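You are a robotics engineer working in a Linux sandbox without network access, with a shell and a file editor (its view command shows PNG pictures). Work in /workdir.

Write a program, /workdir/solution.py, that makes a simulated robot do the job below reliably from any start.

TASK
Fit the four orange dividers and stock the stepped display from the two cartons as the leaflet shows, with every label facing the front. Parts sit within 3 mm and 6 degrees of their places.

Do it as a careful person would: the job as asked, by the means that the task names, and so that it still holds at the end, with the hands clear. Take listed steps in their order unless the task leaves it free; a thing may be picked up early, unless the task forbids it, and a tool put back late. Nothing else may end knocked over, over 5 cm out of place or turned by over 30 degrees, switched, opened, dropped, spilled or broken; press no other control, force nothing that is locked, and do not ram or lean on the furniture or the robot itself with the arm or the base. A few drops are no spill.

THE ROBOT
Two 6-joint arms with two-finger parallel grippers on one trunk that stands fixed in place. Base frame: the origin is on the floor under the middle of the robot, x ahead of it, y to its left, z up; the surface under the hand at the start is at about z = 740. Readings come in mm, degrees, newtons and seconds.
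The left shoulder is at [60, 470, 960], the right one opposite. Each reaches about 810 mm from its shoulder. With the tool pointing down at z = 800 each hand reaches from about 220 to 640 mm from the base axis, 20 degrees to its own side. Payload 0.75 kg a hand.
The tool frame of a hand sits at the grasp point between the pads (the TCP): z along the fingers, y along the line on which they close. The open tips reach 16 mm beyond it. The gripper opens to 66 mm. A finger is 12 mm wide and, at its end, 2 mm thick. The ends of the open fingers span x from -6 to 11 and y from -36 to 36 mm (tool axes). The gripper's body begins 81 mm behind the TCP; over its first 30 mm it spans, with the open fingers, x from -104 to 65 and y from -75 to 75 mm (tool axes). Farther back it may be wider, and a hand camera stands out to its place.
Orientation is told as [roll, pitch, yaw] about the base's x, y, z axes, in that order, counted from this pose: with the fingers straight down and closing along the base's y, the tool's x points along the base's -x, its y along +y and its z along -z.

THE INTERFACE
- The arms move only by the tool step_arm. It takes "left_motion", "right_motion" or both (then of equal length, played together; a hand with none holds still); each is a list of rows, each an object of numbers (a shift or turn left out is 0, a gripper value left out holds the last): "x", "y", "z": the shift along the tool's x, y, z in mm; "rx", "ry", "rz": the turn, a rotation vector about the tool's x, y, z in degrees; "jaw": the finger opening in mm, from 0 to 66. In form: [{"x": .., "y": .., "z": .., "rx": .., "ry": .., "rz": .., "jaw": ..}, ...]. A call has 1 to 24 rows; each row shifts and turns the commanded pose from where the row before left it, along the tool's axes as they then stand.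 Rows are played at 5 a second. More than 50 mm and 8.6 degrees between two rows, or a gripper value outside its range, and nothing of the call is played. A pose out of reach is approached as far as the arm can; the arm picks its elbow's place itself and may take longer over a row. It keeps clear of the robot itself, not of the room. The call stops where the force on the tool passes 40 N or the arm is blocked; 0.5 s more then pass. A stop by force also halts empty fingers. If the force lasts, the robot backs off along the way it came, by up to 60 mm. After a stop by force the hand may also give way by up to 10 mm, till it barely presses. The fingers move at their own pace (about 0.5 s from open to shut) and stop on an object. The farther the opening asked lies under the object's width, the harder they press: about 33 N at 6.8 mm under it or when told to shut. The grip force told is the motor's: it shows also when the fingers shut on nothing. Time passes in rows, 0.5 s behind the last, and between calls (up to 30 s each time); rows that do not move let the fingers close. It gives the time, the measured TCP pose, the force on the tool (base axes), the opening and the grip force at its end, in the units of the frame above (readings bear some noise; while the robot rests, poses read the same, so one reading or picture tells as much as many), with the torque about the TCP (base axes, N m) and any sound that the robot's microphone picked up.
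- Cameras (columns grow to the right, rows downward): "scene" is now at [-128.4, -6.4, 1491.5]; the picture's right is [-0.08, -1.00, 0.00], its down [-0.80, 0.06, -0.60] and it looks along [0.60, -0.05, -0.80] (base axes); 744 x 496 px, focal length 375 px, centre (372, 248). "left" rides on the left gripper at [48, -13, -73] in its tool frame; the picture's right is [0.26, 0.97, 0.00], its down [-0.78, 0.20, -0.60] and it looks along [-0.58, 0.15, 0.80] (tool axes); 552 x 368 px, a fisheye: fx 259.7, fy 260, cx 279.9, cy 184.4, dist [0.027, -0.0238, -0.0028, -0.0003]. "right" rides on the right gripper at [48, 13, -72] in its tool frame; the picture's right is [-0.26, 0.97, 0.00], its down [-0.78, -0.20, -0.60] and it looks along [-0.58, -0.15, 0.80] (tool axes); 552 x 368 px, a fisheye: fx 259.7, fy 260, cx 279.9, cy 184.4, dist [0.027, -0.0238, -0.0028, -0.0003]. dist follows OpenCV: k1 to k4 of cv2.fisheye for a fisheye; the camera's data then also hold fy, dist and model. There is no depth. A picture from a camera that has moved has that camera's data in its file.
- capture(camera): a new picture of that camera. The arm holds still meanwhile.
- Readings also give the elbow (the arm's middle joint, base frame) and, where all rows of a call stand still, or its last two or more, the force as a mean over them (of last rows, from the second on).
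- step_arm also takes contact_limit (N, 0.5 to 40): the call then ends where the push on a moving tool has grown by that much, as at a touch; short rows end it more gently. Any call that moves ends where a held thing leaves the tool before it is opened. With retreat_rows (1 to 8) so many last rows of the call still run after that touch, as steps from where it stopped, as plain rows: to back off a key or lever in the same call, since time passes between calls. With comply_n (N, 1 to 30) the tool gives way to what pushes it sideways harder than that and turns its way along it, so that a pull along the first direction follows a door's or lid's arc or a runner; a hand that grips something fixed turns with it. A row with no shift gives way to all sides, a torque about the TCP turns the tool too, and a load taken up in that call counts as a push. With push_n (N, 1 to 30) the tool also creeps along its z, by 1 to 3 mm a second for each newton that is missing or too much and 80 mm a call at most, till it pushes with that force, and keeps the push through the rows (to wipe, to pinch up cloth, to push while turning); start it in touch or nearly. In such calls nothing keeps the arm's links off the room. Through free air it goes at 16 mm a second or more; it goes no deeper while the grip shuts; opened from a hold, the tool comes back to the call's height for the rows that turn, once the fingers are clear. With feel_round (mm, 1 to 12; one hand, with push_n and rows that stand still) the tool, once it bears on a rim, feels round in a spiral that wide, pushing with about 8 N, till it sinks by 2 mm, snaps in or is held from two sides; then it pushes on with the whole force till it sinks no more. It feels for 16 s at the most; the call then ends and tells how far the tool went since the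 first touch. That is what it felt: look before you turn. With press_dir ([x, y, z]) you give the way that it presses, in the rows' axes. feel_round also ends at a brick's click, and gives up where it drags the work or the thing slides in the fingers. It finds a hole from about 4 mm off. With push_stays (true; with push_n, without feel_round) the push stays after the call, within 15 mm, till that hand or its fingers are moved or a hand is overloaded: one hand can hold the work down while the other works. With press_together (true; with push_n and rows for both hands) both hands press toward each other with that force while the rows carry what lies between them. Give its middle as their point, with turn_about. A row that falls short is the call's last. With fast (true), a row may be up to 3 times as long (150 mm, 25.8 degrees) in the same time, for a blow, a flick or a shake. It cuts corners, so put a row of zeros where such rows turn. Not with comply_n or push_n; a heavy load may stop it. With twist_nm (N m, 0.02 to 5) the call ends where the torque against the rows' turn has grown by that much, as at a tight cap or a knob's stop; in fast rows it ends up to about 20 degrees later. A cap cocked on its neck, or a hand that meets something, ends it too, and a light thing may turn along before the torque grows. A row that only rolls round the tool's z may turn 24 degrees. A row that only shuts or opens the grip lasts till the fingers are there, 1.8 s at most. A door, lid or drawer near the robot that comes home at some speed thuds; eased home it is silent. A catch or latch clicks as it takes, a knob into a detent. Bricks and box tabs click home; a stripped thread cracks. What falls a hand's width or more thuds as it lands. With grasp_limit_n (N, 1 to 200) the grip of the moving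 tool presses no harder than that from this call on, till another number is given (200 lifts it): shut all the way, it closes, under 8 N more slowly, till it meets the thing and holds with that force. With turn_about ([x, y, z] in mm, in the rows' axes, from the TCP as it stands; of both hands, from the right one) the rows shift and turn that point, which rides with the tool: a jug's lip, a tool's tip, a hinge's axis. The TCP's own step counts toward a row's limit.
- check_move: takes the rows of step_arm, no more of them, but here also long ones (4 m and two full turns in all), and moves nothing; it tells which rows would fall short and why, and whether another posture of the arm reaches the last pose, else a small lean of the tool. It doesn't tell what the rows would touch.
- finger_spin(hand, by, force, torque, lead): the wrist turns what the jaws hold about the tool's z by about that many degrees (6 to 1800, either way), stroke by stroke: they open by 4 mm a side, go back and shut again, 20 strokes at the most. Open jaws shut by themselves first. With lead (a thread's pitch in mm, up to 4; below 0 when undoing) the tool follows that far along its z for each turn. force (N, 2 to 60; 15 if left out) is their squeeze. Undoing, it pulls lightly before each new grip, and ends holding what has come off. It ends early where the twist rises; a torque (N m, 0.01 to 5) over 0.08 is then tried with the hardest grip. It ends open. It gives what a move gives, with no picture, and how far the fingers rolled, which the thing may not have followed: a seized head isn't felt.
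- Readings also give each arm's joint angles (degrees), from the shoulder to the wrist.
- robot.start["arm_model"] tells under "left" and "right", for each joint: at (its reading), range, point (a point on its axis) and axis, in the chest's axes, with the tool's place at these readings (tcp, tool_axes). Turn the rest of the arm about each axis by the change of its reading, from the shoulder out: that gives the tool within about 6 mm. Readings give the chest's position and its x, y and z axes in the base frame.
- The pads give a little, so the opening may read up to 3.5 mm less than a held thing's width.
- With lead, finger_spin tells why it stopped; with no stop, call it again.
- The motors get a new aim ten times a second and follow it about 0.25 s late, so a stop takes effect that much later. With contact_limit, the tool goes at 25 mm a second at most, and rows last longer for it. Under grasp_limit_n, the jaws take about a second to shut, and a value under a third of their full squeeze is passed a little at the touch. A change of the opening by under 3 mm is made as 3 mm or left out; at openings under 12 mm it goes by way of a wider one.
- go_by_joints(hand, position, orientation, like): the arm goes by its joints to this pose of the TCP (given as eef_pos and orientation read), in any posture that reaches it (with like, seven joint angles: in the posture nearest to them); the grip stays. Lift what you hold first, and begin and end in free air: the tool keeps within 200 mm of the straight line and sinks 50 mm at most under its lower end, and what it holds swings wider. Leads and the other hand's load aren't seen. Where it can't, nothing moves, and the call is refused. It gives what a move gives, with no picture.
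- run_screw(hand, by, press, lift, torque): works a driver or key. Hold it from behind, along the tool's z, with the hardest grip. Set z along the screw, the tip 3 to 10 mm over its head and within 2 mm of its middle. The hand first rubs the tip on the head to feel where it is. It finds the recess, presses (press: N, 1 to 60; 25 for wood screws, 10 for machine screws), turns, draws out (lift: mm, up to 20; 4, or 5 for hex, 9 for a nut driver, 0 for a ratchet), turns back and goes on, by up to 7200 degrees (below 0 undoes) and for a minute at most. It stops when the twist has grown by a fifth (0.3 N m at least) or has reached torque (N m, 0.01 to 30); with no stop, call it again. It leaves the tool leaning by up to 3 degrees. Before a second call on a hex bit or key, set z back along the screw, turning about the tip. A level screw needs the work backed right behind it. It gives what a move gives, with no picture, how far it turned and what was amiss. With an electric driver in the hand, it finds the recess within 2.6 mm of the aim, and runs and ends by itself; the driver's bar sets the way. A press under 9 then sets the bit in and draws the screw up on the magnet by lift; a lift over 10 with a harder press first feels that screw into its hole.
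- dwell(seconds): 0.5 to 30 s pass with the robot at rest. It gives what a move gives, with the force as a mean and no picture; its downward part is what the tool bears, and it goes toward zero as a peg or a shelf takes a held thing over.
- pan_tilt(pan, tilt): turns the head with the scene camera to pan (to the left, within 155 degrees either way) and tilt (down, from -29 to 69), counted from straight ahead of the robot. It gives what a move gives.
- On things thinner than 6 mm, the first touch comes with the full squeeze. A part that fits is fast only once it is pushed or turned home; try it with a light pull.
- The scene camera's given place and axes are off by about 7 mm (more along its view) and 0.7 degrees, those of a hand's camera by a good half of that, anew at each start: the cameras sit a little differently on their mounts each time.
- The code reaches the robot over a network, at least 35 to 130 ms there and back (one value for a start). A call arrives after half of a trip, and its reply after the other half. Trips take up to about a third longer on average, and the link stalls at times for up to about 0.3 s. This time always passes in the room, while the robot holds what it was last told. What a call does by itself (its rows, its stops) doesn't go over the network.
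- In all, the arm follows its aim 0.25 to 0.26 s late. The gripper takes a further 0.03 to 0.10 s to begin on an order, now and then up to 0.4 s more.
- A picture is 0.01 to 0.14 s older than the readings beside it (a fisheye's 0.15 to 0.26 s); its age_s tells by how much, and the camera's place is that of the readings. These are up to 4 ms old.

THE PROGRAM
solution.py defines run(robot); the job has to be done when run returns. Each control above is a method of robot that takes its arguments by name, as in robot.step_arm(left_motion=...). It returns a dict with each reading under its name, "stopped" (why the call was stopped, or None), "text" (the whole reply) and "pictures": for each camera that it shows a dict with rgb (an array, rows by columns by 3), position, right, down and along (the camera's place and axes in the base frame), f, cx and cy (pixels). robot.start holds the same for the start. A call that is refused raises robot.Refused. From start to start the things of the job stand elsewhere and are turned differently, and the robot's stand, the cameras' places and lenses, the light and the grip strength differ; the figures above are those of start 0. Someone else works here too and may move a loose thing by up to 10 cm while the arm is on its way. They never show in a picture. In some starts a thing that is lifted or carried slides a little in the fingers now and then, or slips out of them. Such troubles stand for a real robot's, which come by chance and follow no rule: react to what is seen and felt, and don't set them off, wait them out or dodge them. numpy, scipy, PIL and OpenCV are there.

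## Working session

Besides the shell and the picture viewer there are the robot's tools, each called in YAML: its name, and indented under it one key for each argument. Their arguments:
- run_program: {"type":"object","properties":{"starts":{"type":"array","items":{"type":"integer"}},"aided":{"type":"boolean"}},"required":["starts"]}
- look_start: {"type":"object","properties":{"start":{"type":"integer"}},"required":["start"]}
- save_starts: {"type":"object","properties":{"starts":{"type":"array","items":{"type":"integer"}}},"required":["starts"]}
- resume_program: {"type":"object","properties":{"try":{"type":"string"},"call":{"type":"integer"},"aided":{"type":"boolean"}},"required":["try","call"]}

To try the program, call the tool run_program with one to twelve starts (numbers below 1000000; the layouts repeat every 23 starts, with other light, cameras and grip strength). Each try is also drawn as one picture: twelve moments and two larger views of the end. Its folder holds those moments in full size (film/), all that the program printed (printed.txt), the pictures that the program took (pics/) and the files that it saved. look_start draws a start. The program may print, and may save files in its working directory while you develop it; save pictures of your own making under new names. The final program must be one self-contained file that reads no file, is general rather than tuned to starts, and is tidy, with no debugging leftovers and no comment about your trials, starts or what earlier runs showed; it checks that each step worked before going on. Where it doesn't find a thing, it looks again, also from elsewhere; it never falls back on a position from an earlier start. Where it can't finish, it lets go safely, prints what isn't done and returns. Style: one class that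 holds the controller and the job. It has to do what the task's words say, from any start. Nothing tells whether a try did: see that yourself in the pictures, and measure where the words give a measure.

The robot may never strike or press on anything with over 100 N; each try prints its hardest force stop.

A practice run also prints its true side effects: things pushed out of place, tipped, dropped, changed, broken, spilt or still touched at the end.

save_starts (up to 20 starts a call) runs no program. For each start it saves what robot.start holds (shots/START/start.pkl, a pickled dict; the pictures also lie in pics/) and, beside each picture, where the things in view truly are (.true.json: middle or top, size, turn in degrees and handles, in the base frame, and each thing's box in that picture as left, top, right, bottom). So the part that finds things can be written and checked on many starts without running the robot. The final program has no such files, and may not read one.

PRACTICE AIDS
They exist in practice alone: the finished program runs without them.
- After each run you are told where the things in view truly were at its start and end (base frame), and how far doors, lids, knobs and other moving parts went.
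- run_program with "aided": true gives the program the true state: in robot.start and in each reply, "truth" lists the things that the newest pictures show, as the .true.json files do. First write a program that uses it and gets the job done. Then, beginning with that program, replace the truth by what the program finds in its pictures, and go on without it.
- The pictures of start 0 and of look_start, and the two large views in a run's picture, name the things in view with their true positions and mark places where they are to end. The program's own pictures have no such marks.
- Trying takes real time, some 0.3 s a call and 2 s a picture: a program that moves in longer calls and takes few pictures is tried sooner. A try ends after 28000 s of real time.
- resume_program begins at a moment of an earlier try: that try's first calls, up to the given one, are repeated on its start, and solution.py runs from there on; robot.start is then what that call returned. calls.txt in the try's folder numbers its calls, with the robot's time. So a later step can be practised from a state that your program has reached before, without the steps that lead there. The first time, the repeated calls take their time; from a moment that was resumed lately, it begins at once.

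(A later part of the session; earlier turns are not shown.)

```bash
cd /workdir/w && cat p4_survey.py p2_models.py p2_tail.py; cat o1.txt
```

```text
# ------------------------------------------------------------------ finding things by their colours

# For each colour the logs of red over green, blue over green and green, less the table's; then their spreads.
TINTS = {WOOD: (0, 0, 0, 0.03, 0.04, 0.16), CARD: (0.07, -0.07, -0.45, 0.04, 0.05, 0.2),
         PALE: (-0.12, 0.18, 0.2, 0.04, 0.05, 0.22), WHITE: (-0.12, 0.18, 0.15, 0.04, 0.05, 0.3),
         BLACK: (-0.09, 0.2, -1.35, 0.1, 0.16, 0.3), SAGE: (-0.25, -0.08, 0, 0.04, 0.05, 0.2),
         BLUE: (-0.52, 0.4, -0.05, 0.15, 0.07, 0.3), MINT: (-0.15, -0.02, 0.1, 0.04, 0.06, 0.3),
         ORANGE: (0.6, -0.27, -0.7, 0.12, 0.12, 0.3), PLUM: (-0.05, 0.15, -0.5, 0.1, 0.15, 0.4)}


def patches(form, count=1200):
    """Points spread evenly over a shape's surface, each with its normal (as long as its area) and its tint."""
    hulls = [ConvexHull(corners) for corners, _ in form.parts]
    triangles = np.vstack([hull.points[hull.simplices] for hull in hulls])
    normals = np.vstack([hull.equations[:, :3] for hull in hulls])
    tints = np.repeat([list(TINTS).index(colour) for _, colour in form.parts], [hull.nsimplex for hull in hulls])
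    sides = triangles[:, 1:] - triangles[:, :1]
    areas = np.cumsum(norm(np.cross(sides[:, 0], sides[:, 1])) / 2)
    draws = np.arange(count)[:, None] * [0.8191725, 0.6710436, 0.5497005] % 1
    face = np.searchsorted(areas, draws[:, 0] * areas[-1])
    shares = np.where(draws[:, 1:].sum(1, keepdims=True) > 1, 1 - draws[:, 1:], draws[:, 1:])
    points = triangles[face, 0] + np.einsum('ns,nsk->nk', shares, sides[face])
    bare = gaps(points + normals[face] / 2, [Record(shape=form, pose=pose())]) > 0
    return Record(points=points[bare], normals=normals[face[bare]] * areas[-1] / count, tints=tints[face[bare]])


def make_canvas(view, scenery):
    """A view, and how well the things painted into it so far explain each of its pixels."""
    rays = rays_of(view, spread(*map(np.arange, view.free.shape))[:, ::-1]).astype(np.float32)
    canvas = Record(view=view, eye=view.pose[:3, 3], rays=rays, layers={})
    depth, _, _, colour = cast(canvas.eye, rays, scenery + view.blockers)
    red, green, blue = np.log(cv2.GaussianBlur(view.image, (0, 0), 0.6) + 10).reshape(-1, 3).T
    looks, on_table = np.c_[red - green, blue - green, green], (colour == WOOD).all(1)
    looks -= np.median(looks[on_table & (view.free.ravel() > 0)], 0)
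    canvas.agreement = np.array([np.float16(1 / (1 + (norm((looks - tint[:3]) / tint[3:]) ** 2 / 6) ** 2))
                                 for tint in TINTS.values()])
    canvas.ground = np.float32([np.where(view.free.ravel(), depth, 0), explained(canvas, colour, np.arange(len(rays)))])
    repaint(canvas)
    return canvas


def explained(canvas, colours, pixels):
    out = np.full(len(pixels), 0.8)
    for colour, agreement in zip(TINTS, canvas.agreement):
        alike = (colours == colour).all(1)
        out[alike] = agreement[pixels[alike]]
    return out


def repaint(canvas, add=None, remove=None):
    """Paints a canvas anew, with one thing more or one less."""
    canvas.layers.pop(remove, None)
    if add:
        middle = carry(add.pose, add.shape.middle) - canvas.eye
        pixels = np.flatnonzero(canvas.rays @ middle > np.sqrt(max(middle @ middle - add.shape.radius ** 2, 0)))
        depth, _, _, colour = cast(canvas.eye, canvas.rays[pixels], [add])
        canvas.layers[add] = pixels, depth, explained(canvas, colour, pixels)
    canvas.depth, canvas.current = canvas.ground.copy()
    for pixels, depth, quality in canvas.layers.values():
        front = depth < canvas.depth[pixels]
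        canvas.depth[pixels[front]], canvas.current[pixels[front]] = depth[front], quality[front]


def canvas_gains(canvas, surface, options, count):
    """By how many square millimetres a thing at each of the poses would explain the picture better."""
    points, normals, tints = surface.points[:count], surface.normals[:count], surface.tints[:count]
    if len(options) * len(points) > 5 * BATCH:
        return np.concatenate([canvas_gains(canvas, surface, half, count) for half in np.array_split(options, 2)])
    eyes = np.einsum('mi,mij->mj', canvas.eye - options[:, :3, 3], options[:, :3, :3])
    distance = norm(eyes[:, None] - points)
    areas = np.maximum(eyes @ normals.T - (points * normals).sum(1), 0) / distance
    pixels = project(canvas.view, carry_each(options, points))
    height, width = canvas.view.free.shape
    index = np.clip(pixels.round().astype(int), 0, (width - 1, height - 1)) @ (1, width)
    gain = (canvas.agreement[tints, index] - canvas.current[index]) * (distance < canvas.depth[index] + 3)
    return (gain * areas).sum(1) * len(surface.points) / len(points)


def ground(spots, floors):
    """The height of what is under each x and y."""
    sky, table = np.array([500, 0, 1e5]), floors[0].pose[2, 3]
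    rays = unit(np.c_[spots, np.full(len(spots), table)] - sky)
    return np.maximum(sky[2] + rays[:, 2] * cast(sky, rays, floors)[0], table)


def stood(form, places, floors):
    """Poses of a thing at each x, y and heading on what is there; a divider is in a slot, a lying bottle may slope."""
    out, table = np.tile(np.eye(4), (len(places), 1, 1)), floors[0].pose[2, 3]
    heights, slopes = ground(places[:, :2], floors), np.zeros(len(places))
    if form.upright:
        lengths, tilts = np.arange(form.low[0] + 5, form.high[0] - 4, 7), np.array([0, 6, -6, 13, -13, 20, -20])
        spots = places[:, None, :2] - ring(places[:, 2], 1, 1)[:, None] * lengths[:, None]
        under = ground(spots.reshape(-1, 2), floors).reshape(len(places), 1, -1)
        rests = (under + np.outer(np.tan(np.radians(tilts)), lengths)).max(2)
        heights, slopes = rests.min(1), tilts[rests.argmin(1)]
    out[:, :3, :3] = Rotation.from_euler('ZY', np.c_[places[:, 2], slopes], degrees=True).as_matrix()
    out[:, :3, 3] = np.c_[places[:, :2], np.maximum(heights - SLOT_DEPTH, table + 7) if form is DIVIDER else heights]
    if form in (CARTON, REST):
        out[:, 2, 3] = table
    return out


def best_stand(canvases, form, scenery, missed, near=None):
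    """The thing that explains the pictures best by its colours and its edges, anywhere on the table or near a pose.

    A spot counts less for each time that such a thing was missed there at a closer look.
    """
    surface, round_one, pitch = patches(form), form in ROUND, max(6, form.radius / 10)
    floors = [other for other in scenery if other.shape in (DISPLAY, CARTON) or getattr(other, 'home', False)]

    def gains(options):
        return sum(canvas_gains(canvas, surface, options, 900000 // len(options)) for canvas in canvases)

    def prospects(options):
        times = sum(norm(options[:, :2, 3] - thing.pose[:2, 3]) < 60 for thing in missed if thing.shape is form)
        return gains(options) * 0.7 ** times

    if near is None:
        places = spread(np.arange(190, 860, pitch), floors[0].pose[1, 3] + np.arange(-660, 660, pitch),
                        [0, 90] if form.upright else [0])
        places = places[np.argsort(-prospects(stood(form, places, floors)))[:300]]
        turns = [0] if round_one else range(-180, 180, 15) if form.upright else range(-90, 90, 15)
        places = (places[:, None] + spread([0], [0], turns)).reshape(-1, 3)
        starts = places[peaks(prospects(stood(form, places, floors)), places * [1, 1, pitch / 12], 3 * pitch, 5)]
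    else:
        starts = [(*near[:2, 3], heading(near) + turn) for turn in (range(0, 180, 45) if form in (TALC, GLUE) else [0])]
    trials = []
    for place in starts:
        for step in (8, 5, 3, 1.5):
            places = place + step * spread((0, -1, 1), (0, -1, 1), [0] if round_one else (0, -1, 1))
            place = places[gains(stood(form, places, floors)).argmax()]
        start = stood(form, place[None], floors)[0]
        slack, reaches = (8, (8, 8, 6, 4, 3, 2)) if form is CARTON else (3, (3, 2))
        firm = firmness(slack, slack, *[3 if form.upright else 0.01] * 3, 0.01 if round_one else 5)
        trial = Record(shape=form, pose=start, guess=start, firm=firm)
        fit([steady(canvas.view) for canvas in canvases], [trial], [trial], scenery, reaches, labels=False)
        trial.gain, trial.known, trial.home = prospects(trial.pose[None])[0], False, False
        trial.score = trial.gain * (0.5 + trial.match * form.shaded)
        trials.append(trial)
    return max(trials, key=lambda trial: trial.score)


def find_things(views, forms, scenery, expected, missed):
    """One thing for each of the forms: sought twice in the first view, then fitted to all of them.

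    Till its own turn comes, each is taken to be where it is expected. A thing that explains little is sought anew
    in all the views, a bottle also lying on its side.
    """
    canvases, found = [make_canvas(view, scenery) for view in views], list(expected)
    for canvas in canvases:
        for thing in filter(None, found):
            repaint(canvas, add=thing)
    for used, anywhere in ((canvases[:1], True), (canvases[:1], True), (canvases, False)):
        for index, form in enumerate(forms):
            old, found[index] = found[index], None
            others = scenery + [*filter(None, found)]
            for canvas in canvases:
                repaint(canvas, remove=old)
            best = best_stand(used, form, others, missed, None if anywhere else old.pose)
            if len(used) > 1 and best.gain < 0.06 * form.radius ** 2 * len(used):
                best = best_stand(used, form, others, missed)
            if len(used) > 1 and best.match < 0.4 and form in FALLEN:
                lying = best_stand(used, FALLEN[form], others, missed)
                best = lying if lying.score > 1.35 * best.score else best
            found[index] = best
            for canvas in canvases:
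                repaint(canvas, add=best)
    return found


# ------------------------------------------------------------------ what the things look like

TABLE = 740.0
LENS_RADIUS, GAMMA = 272, 2.4
WHITE, WALL, WOOD, BLACK = (1, 1, 1), (0.82, 0.82, 0.78), (0.75, 0.62, 0.47), (0.17, 0.17, 0.17)
TEAL, YELLOW, SLATE, SHADE = (0.22, 0.47, 0.52), (0.98, 0.92, 0.5), (0.42, 0.46, 0.5), (0.58, 0.43, 0.28)
ORANGE, CARD, PALE = (0.85, 0.3, 0.15), (0.62, 0.46, 0.3), (0.93, 0.91, 0.9)
SAGE, BLUE, MINT, PLUM = (0.5, 0.63, 0.38), (0.4, 0.7, 0.95), (0.85, 0.92, 0.6), (0.45, 0.3, 0.48)

# Display frame: the middle of its front bottom edge, x into its depth, y to the left.
# Each tier is given by the x of its middle and the z of its floor.
FRONT, BACK = (48.8, 11), (136.8, 45)
SLOTS, SLOT_DEPTH = (31.6, -126.9), 13.3
BACK_LIP = (97.4, 58.4)
REST_PITCH = 50


def display_shape():
    inner = (-213.6, 213.6)
    parts = [(block(xs, inner, (0, top)), WHITE) for xs, top in (
        ((0, 9.4), 24.5), ((9.4, 88), FRONT[1]), ((88, BACK_LIP[0]), BACK_LIP[1]),
        ((BACK_LIP[0], 175.8), BACK[1]), ((175.8, 185.4), 118.6))]
    for ys in ((213.6, 223.2), (-223.2, -213.6)):
        parts += [(block((0, 88), ys, (0, 38.7)), WHITE), (block((88, 185.4), ys, (0, 72.8)), WHITE)]
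    for x, low, high, inset in ((0, -0.8, 24.5, 2.6), (88, 45.2, 58.4, 0.9), (175.8, 77.9, 118.6, 0)):
        parts.append((block((x - 0.05, x), inner, (low, high)), TEAL))
        for y in (123.9, -47, -171.1) if inset else ():
            parts.append((block((x - 0.1, x - 0.05), (y - 19.2, y + 19.2), (low + inset, high - inset)), YELLOW))
    for y in SLOTS:
        for (x, floor), top in ((FRONT, 24.1), (BACK, 58.3)):
            parts.append((block((x - 38.75, x + 38.75), (y - 6.5, y + 6.5), (floor, top)), SLATE))
            parts.append((block((x - 35.9, x + 35.9), (y - 3.9, y + 3.9), (top, top + 0.03)), BLACK))
    return shape(parts, 4)


def finger_shape(side):
    tip = np.array([(6.1, 0, 17.2), (-3.9, 0, 17.3), (5.6, 2, 18.2), (-6, 2, 17), (13, 7, -35), (16.2, 24.2, -33.6),
                    (-29.4, 7.1, -54), (-30, 26, -53), (1.6, 7.1, -53.2)])
    root = np.array([(x, y, z) for y in (8.1, 26.3) for x, z in (
        (12, -33), (20.6, -39.5), (24.5, -44.5), (25, -49.8), (16, -60), (12.5, -79.4), (-30, -80), (-33.8, -56.6))])
    return shape([(tip * [1, side, 1], BLACK), (root * [1, side, 1], BLACK)], 2)


def rest_shape():
    return shape([(block((-40, 40), (-95, 95), (0, 4)), CARD)]
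                 + [(block((-38, 38), (y - 6, y + 6), (4, 24)), CARD) for y in REST_PITCH * np.arange(-1.5, 2)], 4)


def carton_shape():
    xs, ys = (-135, 135), (-100, 100)
    return shape([(block(xs, ys, (0, 4)), CARD)]
                 + [(block(wall, ys, (0, 35)), CARD) for wall in ((-135, -131), (131, 135))]
                 + [(block(xs, wall, (0, 35)), CARD) for wall in ((-100, -96), (96, 100))], 5, True)


DISPLAY, REST, CARTON = display_shape(), rest_shape(), carton_shape()
DIVIDER = shape([(block((-34, 34), (-2, 2), (0, 48)), ORANGE)], 2, True)
# The part of the rest that is round the foot of a divider.
COLLAR = shape([(block((-44, 44), (-11, 11), (0, 26)), CARD)], 100)
# The table, the leaflet's shelf, the leaflet, and the shelf's light and deep shadow.
FURNITURE = shape([(block((-320, 450), (-690, 690), (-30, 0)), WOOD),
                   (block((248, 450), (-302, 302), (121, 140)), WHITE),
                   (block((270, 420), (-230, 230), (140, 500)), WHITE),
                   (block((190, 450), (-340, 340), (-1, 0.1)), CARD),
                   (block((230, 450), (-260, 260), (-1, 0.2)), SHADE)], 100)
# The robot's own base.
BASE = Record(shape=shape([(block((-300, 188), (-700, 700), (700, 836)), BLACK)], 200), pose=pose())
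TALC = shape([(drum((3, 20, 34, 3.1), (6, 23.9, 35, 3.1), (124.2, 23.9, 35, 3.1), (140.2, 16.2, 23.4, 2.7)), PALE),
              (drum((140.2, 20, 20), (146.3, 20, 20)), SAGE),
              (drum((146.3, 22.1, 22.1), (166.6, 22.1, 22.1)), SAGE)], 2.5, True)
CAN = shape([(drum((2, 23.7, 23.7), (76, 23.7, 23.7)), BLACK),
             (drum((76, 24.4, 24.4), (127.7, 24.4, 24.4)), BLACK)], 2.5, True)
GEL = shape([(drum((3, 25, 25), (91.9, 25.8, 25.8), (115.5, 11.9, 11.9)), BLUE),
             (drum((115.5, 12, 12), (119.3, 12, 12)), PALE),
             (drum((119.3, 14.9, 14.9), (136.1, 14.9, 14.9)), PALE)], 2.5, True)
TUB = shape([(drum((3, 25.6, 25.6), (6, 27.7, 27.7), (54.5, 27.7, 27.7), (68.2, 22.1, 22.1)), PALE),
             (drum((68.2, 23, 23), (73.9, 23, 23)), PALE),
             (drum((73.9, 25.5, 25.5), (85.5, 25.5, 25.5)), PALE)], 2.5, True)
GLUE = shape([(drum((2.5, 13.8, 18), (7, 16.1, 21.4), (63.4, 16.1, 21.4), (75.2, 8.9, 8.9)), PALE),
              (drum((75.2, 9.7, 9.7), (91.1, 9.7, 9.7)), PALE),
              (drum((91.1, 7.9, 7.9), (96.5, 6.5, 6.5), (108.9, 2.3, 2.3)), PALE)], 2.5, True)
BOX = shape([(block(xs, (-72.8, 72.8), zs), colour) for xs, zs, colour in (
    ((-19.9, 19.9), (0, 4.3), PLUM), ((-19.9, 19.9), (4.3, 34), MINT), ((-19.9, -15.4), (34, 34.03), PLUM))], 2.5, True)
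FINGERS = {side: finger_shape(side) for side in (1, -1)}
# Where the cameras ride in the tool frames, near enough to choose viewpoints.
MOUNTS = {'left': pose((48, -13, -71.7), (-31.2, -24.02, 72.44)),
          'right': pose((48, 13, -71.7), (-25.76, -33.46, 100.77))}


def wrapper(size, angles, heights):
    """The points of a label that is wrapped round an oval, about one to the millimetre."""
    count = round(np.radians(angles[1] - angles[0]) * (size[0] + size[1]) / 2)
    line = ring(np.linspace(*angles, count), *size)
    return np.array([np.c_[line, np.full(count, z)] for z in range(heights[1], heights[0], -1)])


def panel(corner, down, rows):
    """The points of a flat label as wide as the toothpaste box."""
    return corner - Y * np.arange(142)[:, None] + down * np.arange(rows)[:, None, None]


LABEL_POINTS = ((TALC, wrapper((23.9, 35, 3.1), (-58, 58), (6, 120))),
                (CAN, wrapper((24.4, 24.4), (-75, 55), (7, 83)) * [0.975, 0.975, 1]),
                (GEL, wrapper((25.9, 25.9), (-95, 95), (6, 76))),
                (TUB, wrapper((27.7, 27.7), (-85, 150), (8, 56))),
                (GLUE, wrapper((16.2, 21.6), (-80, 80), (6, 52))),
                (BOX, panel((18.5, 70.5, 34), -X, 38)),
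                (BOX, panel((-19.9, 70.5, 32.5), -Z, 30)))


def attach_labels():
    """Gives each of the goods its labels; the can bears the same one on its back."""
    sheet = cv2.imdecode(np.frombuffer(base64.b64decode(LABEL_SHEET), np.uint8), cv2.IMREAD_GRAYSCALE)
    for form, points in LABEL_POINTS:
        rows, columns = points.shape[:2]
        normals = unit(np.cross(np.gradient(points, axis=0), np.gradient(points, axis=1)))
        for mirror in (1, (-1, -1, 1)) if form is CAN else (1,):
            form.labels.append(Record(points=points * mirror, normals=normals * mirror,
                                      ink=sheet[:rows, :columns] / 255))
        sheet = sheet[rows:]


attach_labels()
# The price sticker that tells the can's front from its back, and the piece of the cap above it.
STICKER = [Record(points=points, normals=unit(points * [1, 1, 0]))
           for points in (wrapper((23.8, 23.8), (70, 90), heights) for heights in ((61, 77), (85, 99)))]
```

```bash
cd /workdir/w && sleep 200; cat o1.txt; cat sv2.py; ls ../runs | tail -20; ls ../runs/030_start462 | head; head -c 1500 ../runs/030_start462/printed.txt
```

```text
0 div:l60 div:r35 div:l35 div:r24 can:r24> can:r53 tal:l45^74 can:r45^74 tal:l35^74 gel:r35^74 too:l14 too:l12> too:l18 tub:r35 tub:r24 glu:r24 | open 0 calls 307 46s
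9 div:l60 div:r35 div:l35 div:r24 can:r24> can:r53 tal:l53^74 can:r35^58 tal:l66^74 gel:r35 too:l14 too:l14 tub:r35^58 tub:r24 glu:r24 | open 0 calls 292 49s
from dev import *
import dev
def surveys(run):
    L=runlog(run); log=L['log']; base=L.get('base',0)
    for n in sorted(L['states']):
        caps=[i for i in range(n+1,min(n+40,base+len(log))) if log[i-base][0]=='capture'][:7]
        if len(caps)==7 and [log[i-base][1]['camera'] for i in caps]==['scene']+['left']*3+['right']*3 and not any(n<k<caps[0] for k in L['states']):
            s=revive(L,L['states'][n]); views=[]
            if not s.places: continue
            before=[t for t in s.things if not t.home]
            s.things=[t for t in s.things if t.home]
            for i in caps:
                s.note([r for k,_,r in log[:i-base] if k!='capture'][-1]); c,p=picture(L,i)
                if c=='scene':
                    v=make_view(p); v.pose=v.guess=s.display.pose@s.head; v.firm=firmness(4,4,4,.4,.4,.4); fit([v],[s.display],[],s.obstacles(),(5,5,3,3,2,2))
                else: s.robot.capture=lambda camera:{'pictures':{camera:p}}; v=s.snap(c)
                views.append(v)
            w=list(STOCK)
            for t in s.things: w.remove(t.shape)
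            ex=[]
            for f in w: ex.append(next((t for t in before if t.shape is f and t not in ex),None))
            nxt=[k for k in sorted(L['states']) if k>n]
            old=[t for t in loads_(L['states'][nxt[0]])['things'] if not t.home] if nxt else []
            yield n,s,views,w,ex,old
if __name__=='__main__':
  for run in sys.argv[2:]:
    for k,(n,s,views,w,ex,old) in enumerate(surveys(run)):
        if sys.argv[1]!='all' and n not in eval(sys.argv[1]) and k not in eval(sys.argv[1]): continue
        t0=time.time(); found=find_things(views,w,s.obstacles(),ex,[]); out=[]
        for f in found:
            c=[norm(t.pose[:2,3]-f.pose[:2,3]) for t in old if t.shape is f.shape]
            d=min(c) if c else 999
            out.append('%s%s %.0f'%((f.shape.name or '')[:3],'_L'*bool(f.shape.upright),d)+(' %s h%.0f m%.2f'%(f.pose[:3,3].round(),heading(f.pose),f.match) if d>6 else ''))
        print(run,n,*out,'%.0fs'%(time.time()-t0),sep=' | ',flush=True)
028_start243
028_start248
028_start250
028_start251
029_start248
030_start461
030_start462
030_start463
030_start464
030_start468
030_start469
030_start474
030_start475
030_start476
030_start477
030_start479
030_start482
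031_start469
032_start469
033_start469
calls.txt
film
film.png
log.pkl
pics
printed.txt
solution.py
trace.txt
Looking again: the divider is not where it was.
Looking again: the divider is not where it was.
Looking again: the divider is not where it was.
Looking again: the divider is not where it was.
Looking again: the divider is not where it was.
Looking again: the divider is not where it was.
Not done: the divider at [136.8  31.6] in the display.
calls 783 time 2397
 legs 22
```

```bash
cd /workdir/w && export OMP_NUM_THREADS=1 OPENBLAS_NUM_THREADS=1; cat sv3.py dev.py rec.py e9.py
```

```text
from dev import *
import dev
L=runlog(sys.argv[1]); n0=int(sys.argv[2]); s=revive(L,L['states'][n0]); base=L.get('base',0)
caps=[n+base for n,(k,a,_) in enumerate(L['log']) if k=='capture' and n+base>n0][:7]; ims=[]
for n in caps:
    c,p=picture(L,n); im=p['rgb']; ims.append(cv2.resize(im if c=='scene' else im[::-1,::-1],(552,368)))
save('a.png',grid(ims,3))
import sys, pickle, glob, json, os, time
exec(compile(''.join(open(_f).read() for _f in sorted(glob.glob(os.path.dirname(os.path.abspath(__file__))+'/p[1-8]_*.py'))),'/workdir/solution.py','exec'))
np.set_printoptions(suppress=True, precision=2, linewidth=170)
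def loadpic(f):
    f=f[:-4] if f.endswith('.png') else f
    d=json.load(open(f+'.json')); d['rgb']=cv2.imread(f+'.png')[:,:,::-1].copy(); return d
def save(n,im): cv2.imwrite(n,np.ascontiguousarray(im[...,::-1]))
def show(view,things,others=None,sc=2,g=.7,flip=True,roi=None):
    im=np.clip(view.image/np.percentile(view.image[...,1],97)*.9,0,1)**g*255
    im=cv2.resize(im.astype(np.uint8),None,fx=sc,fy=sc,interpolation=cv2.INTER_CUBIC)
    for t in things:
        m=outline(view,t,[o for o in (things if others is None else others) if o is not t]); px=project(view,carry(t.pose,t.shape.edge[m.index]))
        if not len(px): continue
        off,ok=find_edges(view,px,m,2)
        for u,k in zip(px,ok): cv2.circle(im,tuple((((u+.5)*sc-.5)*16).round().astype(int).tolist()),12,(0,255,0) if k else (255,0,0),-1,cv2.LINE_AA,4)
    if roi is not None: im=im[int(roi[1]*sc):int(roi[3]*sc),int(roi[0]*sc):int(roi[2]*sc)]
    return np.ascontiguousarray(im[::-1,::-1]) if flip and view.dist is not None else im
def grid(ims,cols):
    H=max(i.shape[0] for i in ims); W=max(i.shape[1] for i in ims)
    ims=[cv2.copyMakeBorder(i,0,H-i.shape[0],0,W-i.shape[1],0) for i in ims]
    while len(ims)%cols: ims.append(np.zeros_like(ims[0]))
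    return np.vstack([np.hstack(ims[i:i+cols]) for i in range(0,len(ims),cols)])
def edge_ids(form):
    """for each edge sample: the two corner indices (global) and the share between them"""
    out=np.zeros((len(form.edge),3)); base=0
    for k,(c,_) in enumerate(form.parts):
        for i in np.flatnonzero(form.owner==k):
            d=c-form.edge[i]; u=unit(form.along[i]); t=d@u; on=norm(d-t[:,None]*u)<1e-4
            a=np.flatnonzero(on&(t<0)); b=np.flatnonzero(on&(t>0)); a=a[t[a].argmax()]; b=b[t[b].argmin()]
            out[i]=base+a,base+b,-t[a]/(t[b]-t[a])
        base+=len(c)
    return out[:,0].astype(int),out[:,1].astype(int),out[:,2]
def param_rates(make,p,form):
    """d(edge sample)/d(param): (n,3,k)"""
    a,b,t=edge_ids(form); C=form.corners; out=[]
    for k in range(len(p)):
        q=np.array(p,float); q[k]+=.01; D=(np.vstack([x[0] for x in make(q)])-C)/.01; out.append(D[a]*(1-t[:,None])+D[b]*t[:,None])
    return np.stack(out,-1)
def ori2R(o): return Rotation.from_euler('xyz', o, degrees=True).as_matrix() @ np.diag([-1.,1,-1])
def read_pose(rep,h): return pose(rep[h+'_eef_pos'],ori2R(rep[h+'_orientation']))
def truth_pose(t): return pose((*t['centre'][:2],t['foot_top_z'][0]),(0,0,t['yaw']+90))
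def T_(shape,p,**k): return Record(shape=shape,pose=p,guess=p,**k)
class Fake:
    Refused=KeyError
    def __init__(s,start): s.start=start
def restore(run):
    L=pickle.load(open(glob.glob(f'../runs/{run}*/log.pkl')[0],'rb')); s=Stocker(Fake(L['log'][0][2]))
    for f in glob.glob(f'../runs/{run}*/recal.pkl'): L.update(pickle.load(open(f,'rb')))
    s.errors,s.sightings,s.display_guess=L['errors'],L['sightings'],L['guess']; s.display.pose=L['display']
    def snap(n):
        s.note([r for k,_,r in L['log'][:n] if k!='capture'][-1]); s.robot.capture=lambda camera:L['log'][n][2]
        c=L['log'][n][1]['camera']
        return make_view(L['log'][n][2]['pictures'][c]) if c=='scene' else s.snap(c)
    L['caps']=[n for n,(k,a,_) in enumerate(L['log']) if k=='capture']
    return s,L,snap

def wire(im,view,T,parts,sc,col=(255,0,0)):
    for c in parts:
        f=shape([(c,BLACK)],1.5); px=project(view,carry(T,f.edge))
        for u in px: cv2.circle(im,tuple((((u+.5)*sc-.5)*16).round().astype(int).tolist()),8,col,-1,cv2.LINE_AA,4)
    return im

def names(): return {'shelf divider': DIVIDER, 'divider rest': REST, 'shallow carton': CARTON, 'baby talc bottle': TALC, 'body spray can': CAN, 'blue gel bottle': GEL,
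         'mint toothpaste box': BOX, 'cotton swab tub': TUB, 'school glue bottle': GLUE}
def things_of(tr): return [T_(names()[t['name']],truth_pose(t),name=t['name']) for t in tr if t['name'] in names()]
def upright(view,centre,size,px=420,g=.8):
    """pinhole crop looking at centre, z up"""
    eye=view.pose[:3,3]; f=unit(centre-eye); r=unit(np.cross(f,Z)); d=np.cross(f,r); a=np.linspace(-size/2,size/2,px)
    P=centre+a[None,:,None]*r+a[:,None,None]*d; im=lookup(view.image,project(view,P),cv2.INTER_CUBIC)
    return (np.clip(im/np.percentile(view.image[...,1],97)*.9,0,1)**g*255).astype(np.uint8)
def with_cartons(th):
    th=[t for t in th if t.name!='shallow carton']
    for n,rel in(('blue gel bottle',pose((0,-45,4),(0,0,70))),('baby talc bottle',pose((80,45,4),(0,0,35)))):
        t=[t for t in th if t.name==n][0]; th.append(T_(CARTON,t.pose@inverse(rel),name='shallow carton',home=False))
    return th
_src=open(os.path.dirname(os.path.abspath(__file__))+'/rec.py').read()
exec(_src[:_src.index('class Rec:')])
def runlog(run):
    L=pickle.load(open(glob.glob(f'/workdir/runs/{run}*/log.pkl')[0],'rb'))
    return L
def picture(L,n):
    k,a,rep=L['log'][n-L.get('base',0)]; p=dict(rep['pictures'][a['camera']])
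    if p['rgb'].ndim<3: p['rgb']=cv2.imdecode(p['rgb'],1)
    return a['camera'],p
def revive(L,state,n=None):
    s=Stocker.__new__(Stocker); s.missed=[]; vars(s).update(loads_(state)); s.robot=Record(Refused=KeyError,capture=lambda camera:{'pictures':{camera:picture(L,n)[1]}}); s.trace=lambda *a:None
    return s
def aims_of(L):
    """per step_arm call: hand, commanded joints per row, read joints after"""
    log=L['log']; out=[]
    if L.get('base'): st=loads_(L['states'][min(L['states'])]); aim={h:st['arms'][h].aim for h in SIDES}
    else: aim={h:read_pose(log[0][2],h) for h in SIDES}
    for n,(k,a,rep) in enumerate(log):
        if k=='go_by_joints': aim[a['hand']]=pose(a['position'],ori2R(a['orientation']))
        if k!='step_arm': continue
        for h in SIDES:
            if h+'_motion' in a:
                P=[]
                for r in a[h+'_motion']: aim[h]=aim[h]@pose([r.get(c,0) for c in 'xyz'],[r.get(c,0) for c in('rx','ry','rz')]); P.append(aim[h])
                out.append(Record(n=n+L.get('base',0),hand=h,cmd=joints_for(h,np.array(P)),q=np.array(rep[h+'_joint angles'])[[0,1,3,4,5,6]],read=joints_for(h,read_pose(rep,h)),jaw=rep[h+'_grip_width'],stopped=rep['stopped'],force=np.array(rep[h+'_wrist_force']),time=rep['time'],text=rep['text']))
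                if rep['stopped']: aim[h]=read_pose(rep,h)
    return out


import pickle, time, io, glob, os, traceback
np.set_printoptions(suppress=True, precision=2, linewidth=200)
SHAPES = {k: v for k, v in list(globals().items()) if isinstance(v, Record) and hasattr(v, 'planes')}
SHAPES.update({'L' + v.name: v for v in FALLEN.values()})
class Pk(pickle.Pickler):
    def persistent_id(s, o):
        if isinstance(o, Record):
            for k, v in SHAPES.items():
                if v is o: return k
            if hasattr(o, 'planes'): return 'F1' if o is FINGERS[1] else 'F-1' if o is FINGERS[-1] else 'none'
    def reducer_override(s, o):
        if type(o) is Record: return types_ns, (), vars(o)
        return NotImplemented
from argparse import Namespace as types_ns
class Up(pickle.Unpickler):
    def persistent_load(s, k): return None if k == 'none' else FINGERS[int(k[1:])] if k in ('F1', 'F-1') else SHAPES[k]
    def find_class(s, m, n): return Record if n == 'Namespace' else super().find_class(m, n)
def dumps(o): f = io.BytesIO(); Pk(f).dump(o); return f.getvalue()
def loads_(b): return Up(io.BytesIO(b)).load()
class Rec:
    """records all calls"""
    def __init__(s, robot): s.r = robot; s.start = robot.start; s.Refused = robot.Refused; s.log = [('start', {}, robot.start)]; s.truth = robot.start.get('truth'); s.base = 0; s.seen = {}
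    def __getattr__(s, name):
        def call(**k):
            rep = getattr(s.r, name)(**k); s.log.append((name, k, {**rep, 'pictures': {c: {**p, 'rgb': cv2.imencode('.png', np.asarray(p['rgb']))[1]} for c, p in (rep.get('pictures') or {}).items()}}))
            if rep.get('truth'):
                s.truth = rep['truth']
                if k.get('camera') == 'scene': s.seen = dict(enumerate(s.truth))
            return rep
        return call
    @property
    def n(s): return len(s.log) - 1 + s.base
NAMES = {'shelf divider': DIVIDER, 'divider rest': REST, 'shallow carton': CARTON, 'baby talc bottle': TALC, 'body spray can': CAN, 'blue gel bottle': GEL,
         'mint toothpaste box': BOX, 'cotton swab tub': TUB, 'school glue bottle': GLUE}
def from_truth(tr):
    return [Record(shape=NAMES[t['name']], pose=pose((*t['centre'][:2], t['foot_top_z'][0]), (0, 0, t['yaw'] + 90)), known=False, tilt=t['tilt'], centre=t['centre']) for t in tr if t['name'] in NAMES]
def vs_truth(r, form, frame):
    c = [t for t in from_truth(r.truth or []) if t.shape is (form.upright or form)]
    if not c: return ''
    mid = carry(frame, Z * form.high[2] / 2); t = min(c, key=lambda t: norm(t.centre - mid))
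    return 'true-est %s yaw %.1f tilt %d z0 %d' % ((t.centre - mid).round(1), wrapped(heading(t.pose) - heading(frame), 180 if form is DIVIDER else 360), t.tilt, t.pose[2, 3])
_locate, _held = locate, locate_held
LAST = Record()
def locate(*a):
    f = _locate(*a)
    if getattr(LAST, 'view', None) is not a[0] or f.match > LAST.found.match: LAST.found = f
    LAST.view = a[0]; return f
def locate_held(*a): LAST.found = _held(*a); return LAST.found
class Dev(Stocker):
    looks, states = [], {}
    def state(s): return dumps({k: v for k, v in vars(s).items() if k != 'robot'})
    def mark(s): Dev.states[s.robot.n] = s.state()
    def trace(s, tag, *a):
        if tag == 'leg':
            l = a[0]; g = l.grasp.tool; T = l.target @ g
            a = (l.thing.shape.name, l.hand, 'pitch %.0f az %.0f' % (np.degrees(np.arccos(-g[2, 2])), heading(T @ pose(turn=Y * 180))), g[:3, 3], 'to', l.target[:3, 3].round(), l.last, round(l.cost, 1), 't', round(time.time() - T0))
            print('#%d' % s.robot.n, end=' ')
        else: print('     ', end='')
        print(tag, *a)
    def keep(s, kind, hand, thing, args, before):
        Dev.looks.append(dict(kind=kind, hand=hand, index=s.things.index(thing), args=args, state=before, n=s.robot.n, after=thing.pose))
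    def look(s, hand, thing, span, any_heading=False):
        b = s.state(); ok = super().look(hand, thing, span, any_heading); f = LAST.found; s.keep('look', hand, thing, (span, any_heading), b)
        home = [p for p in s.places if p.thing is thing]; off = difference(s.display.pose @ home[0].pose, thing.pose) if home else [99]
        print('   #%d look %s %s m %.2f l %.2f' % (s.robot.n, thing.shape.name, bool(ok), f.match, f.label), vs_truth(s.robot, thing.shape, f.pose), 'OFF %s' % off[[0, 1, 2, 5]].round(1) if norm(off[:3]) < 20 else '')
        return ok
    def watch_load(s, hand):
        thing = s.arms[hand].held; b = s.state(); old = thing.in_hand; standing = thing.portrait is None; out = super().watch_load(hand); s.keep('held', hand, thing, (standing,), b)
        print('   #%d held jaw %.1f %s moved %s lean %.1f' % (s.robot.n, s.arms[hand].jaw, 'first' if standing else 'm %.2f l %.2f' % (LAST.found.match, LAST.found.label), difference(old @ thing.grasp.tool @ pose(thing.grasp.contact), thing.in_hand @ thing.grasp.tool @ pose(thing.grasp.contact)).round(1), lean(thing.pose)), vs_truth(s.robot, thing.shape, thing.pose))
        return out
    def fill(s, place): s.mark(); return super().fill(place)
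    def survey(s, close=True):
        s.mark(); n = s.robot.n; super().survey(close); tr = from_truth(s.robot.seen.values()); out = []
        for f in s.things:
            c = [norm(t.pose[:2, 3] - f.pose[:2, 3]) for t in tr if t.shape is f.shape]
            if not f.home: out.append('%s %s' % ((f.shape.name or 'box')[:4] + '_L' * bool(f.shape.upright), '%.0f' % min(c) if c else f.pose[:3, 3].round()))
        print('#%d survey' % n, *out)
    def pick(s, *a): s.mark(); return super().pick(*a)
    def put(s, *a): s.mark(); return super().put(*a)
    def insert(s, *a): s.mark(); return super().insert(*a)
    def lean_in(s, *a): s.mark(); return super().lean_in(*a)
T0 = time.time(); SHOW = False
def session(robot, body, resume=None):
    r = Rec(robot); out = sys.stdout; sys.stdout = open('trace.txt', 'w', buffering=1)
    if resume:
        s = Dev.__new__(Dev); s.missed = []; L = pickle.load(open(glob.glob('/workdir/runs/%s*/log.pkl' % resume[0])[0], 'rb')); vars(s).update(loads_(L['states'][resume[1]])); s.robot = r; r.base = resume[1]
    else: s = Dev(r)
    try: body(r, s)
    except Exception: traceback.print_exc(file=sys.stdout)
    finally:
        s.mark(); print('calls', r.n, 'time', round(time.time() - T0)); sys.stdout = out; T = open('trace.txt').readlines()
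        print(''.join(l for l in T if SHOW or l[0] not in ' #')[-2500 - 9000 * SHOW:], 'legs', sum(' leg ' in l for l in T))
        pickle.dump(dict(log=r.log, base=r.base, looks=Dev.looks, states=Dev.states), open('log.pkl', 'wb'))
import sys
def body(r, s):
    if not s.places: s.run()
    else:
        s.work()
        for h in SIDES: s.let_go(h)
        print('open', [p.shape.name for p in s.open_places()])
    r.capture(camera='scene')
def run(robot): session(robot, body, RESUME)
RESUME = None
```

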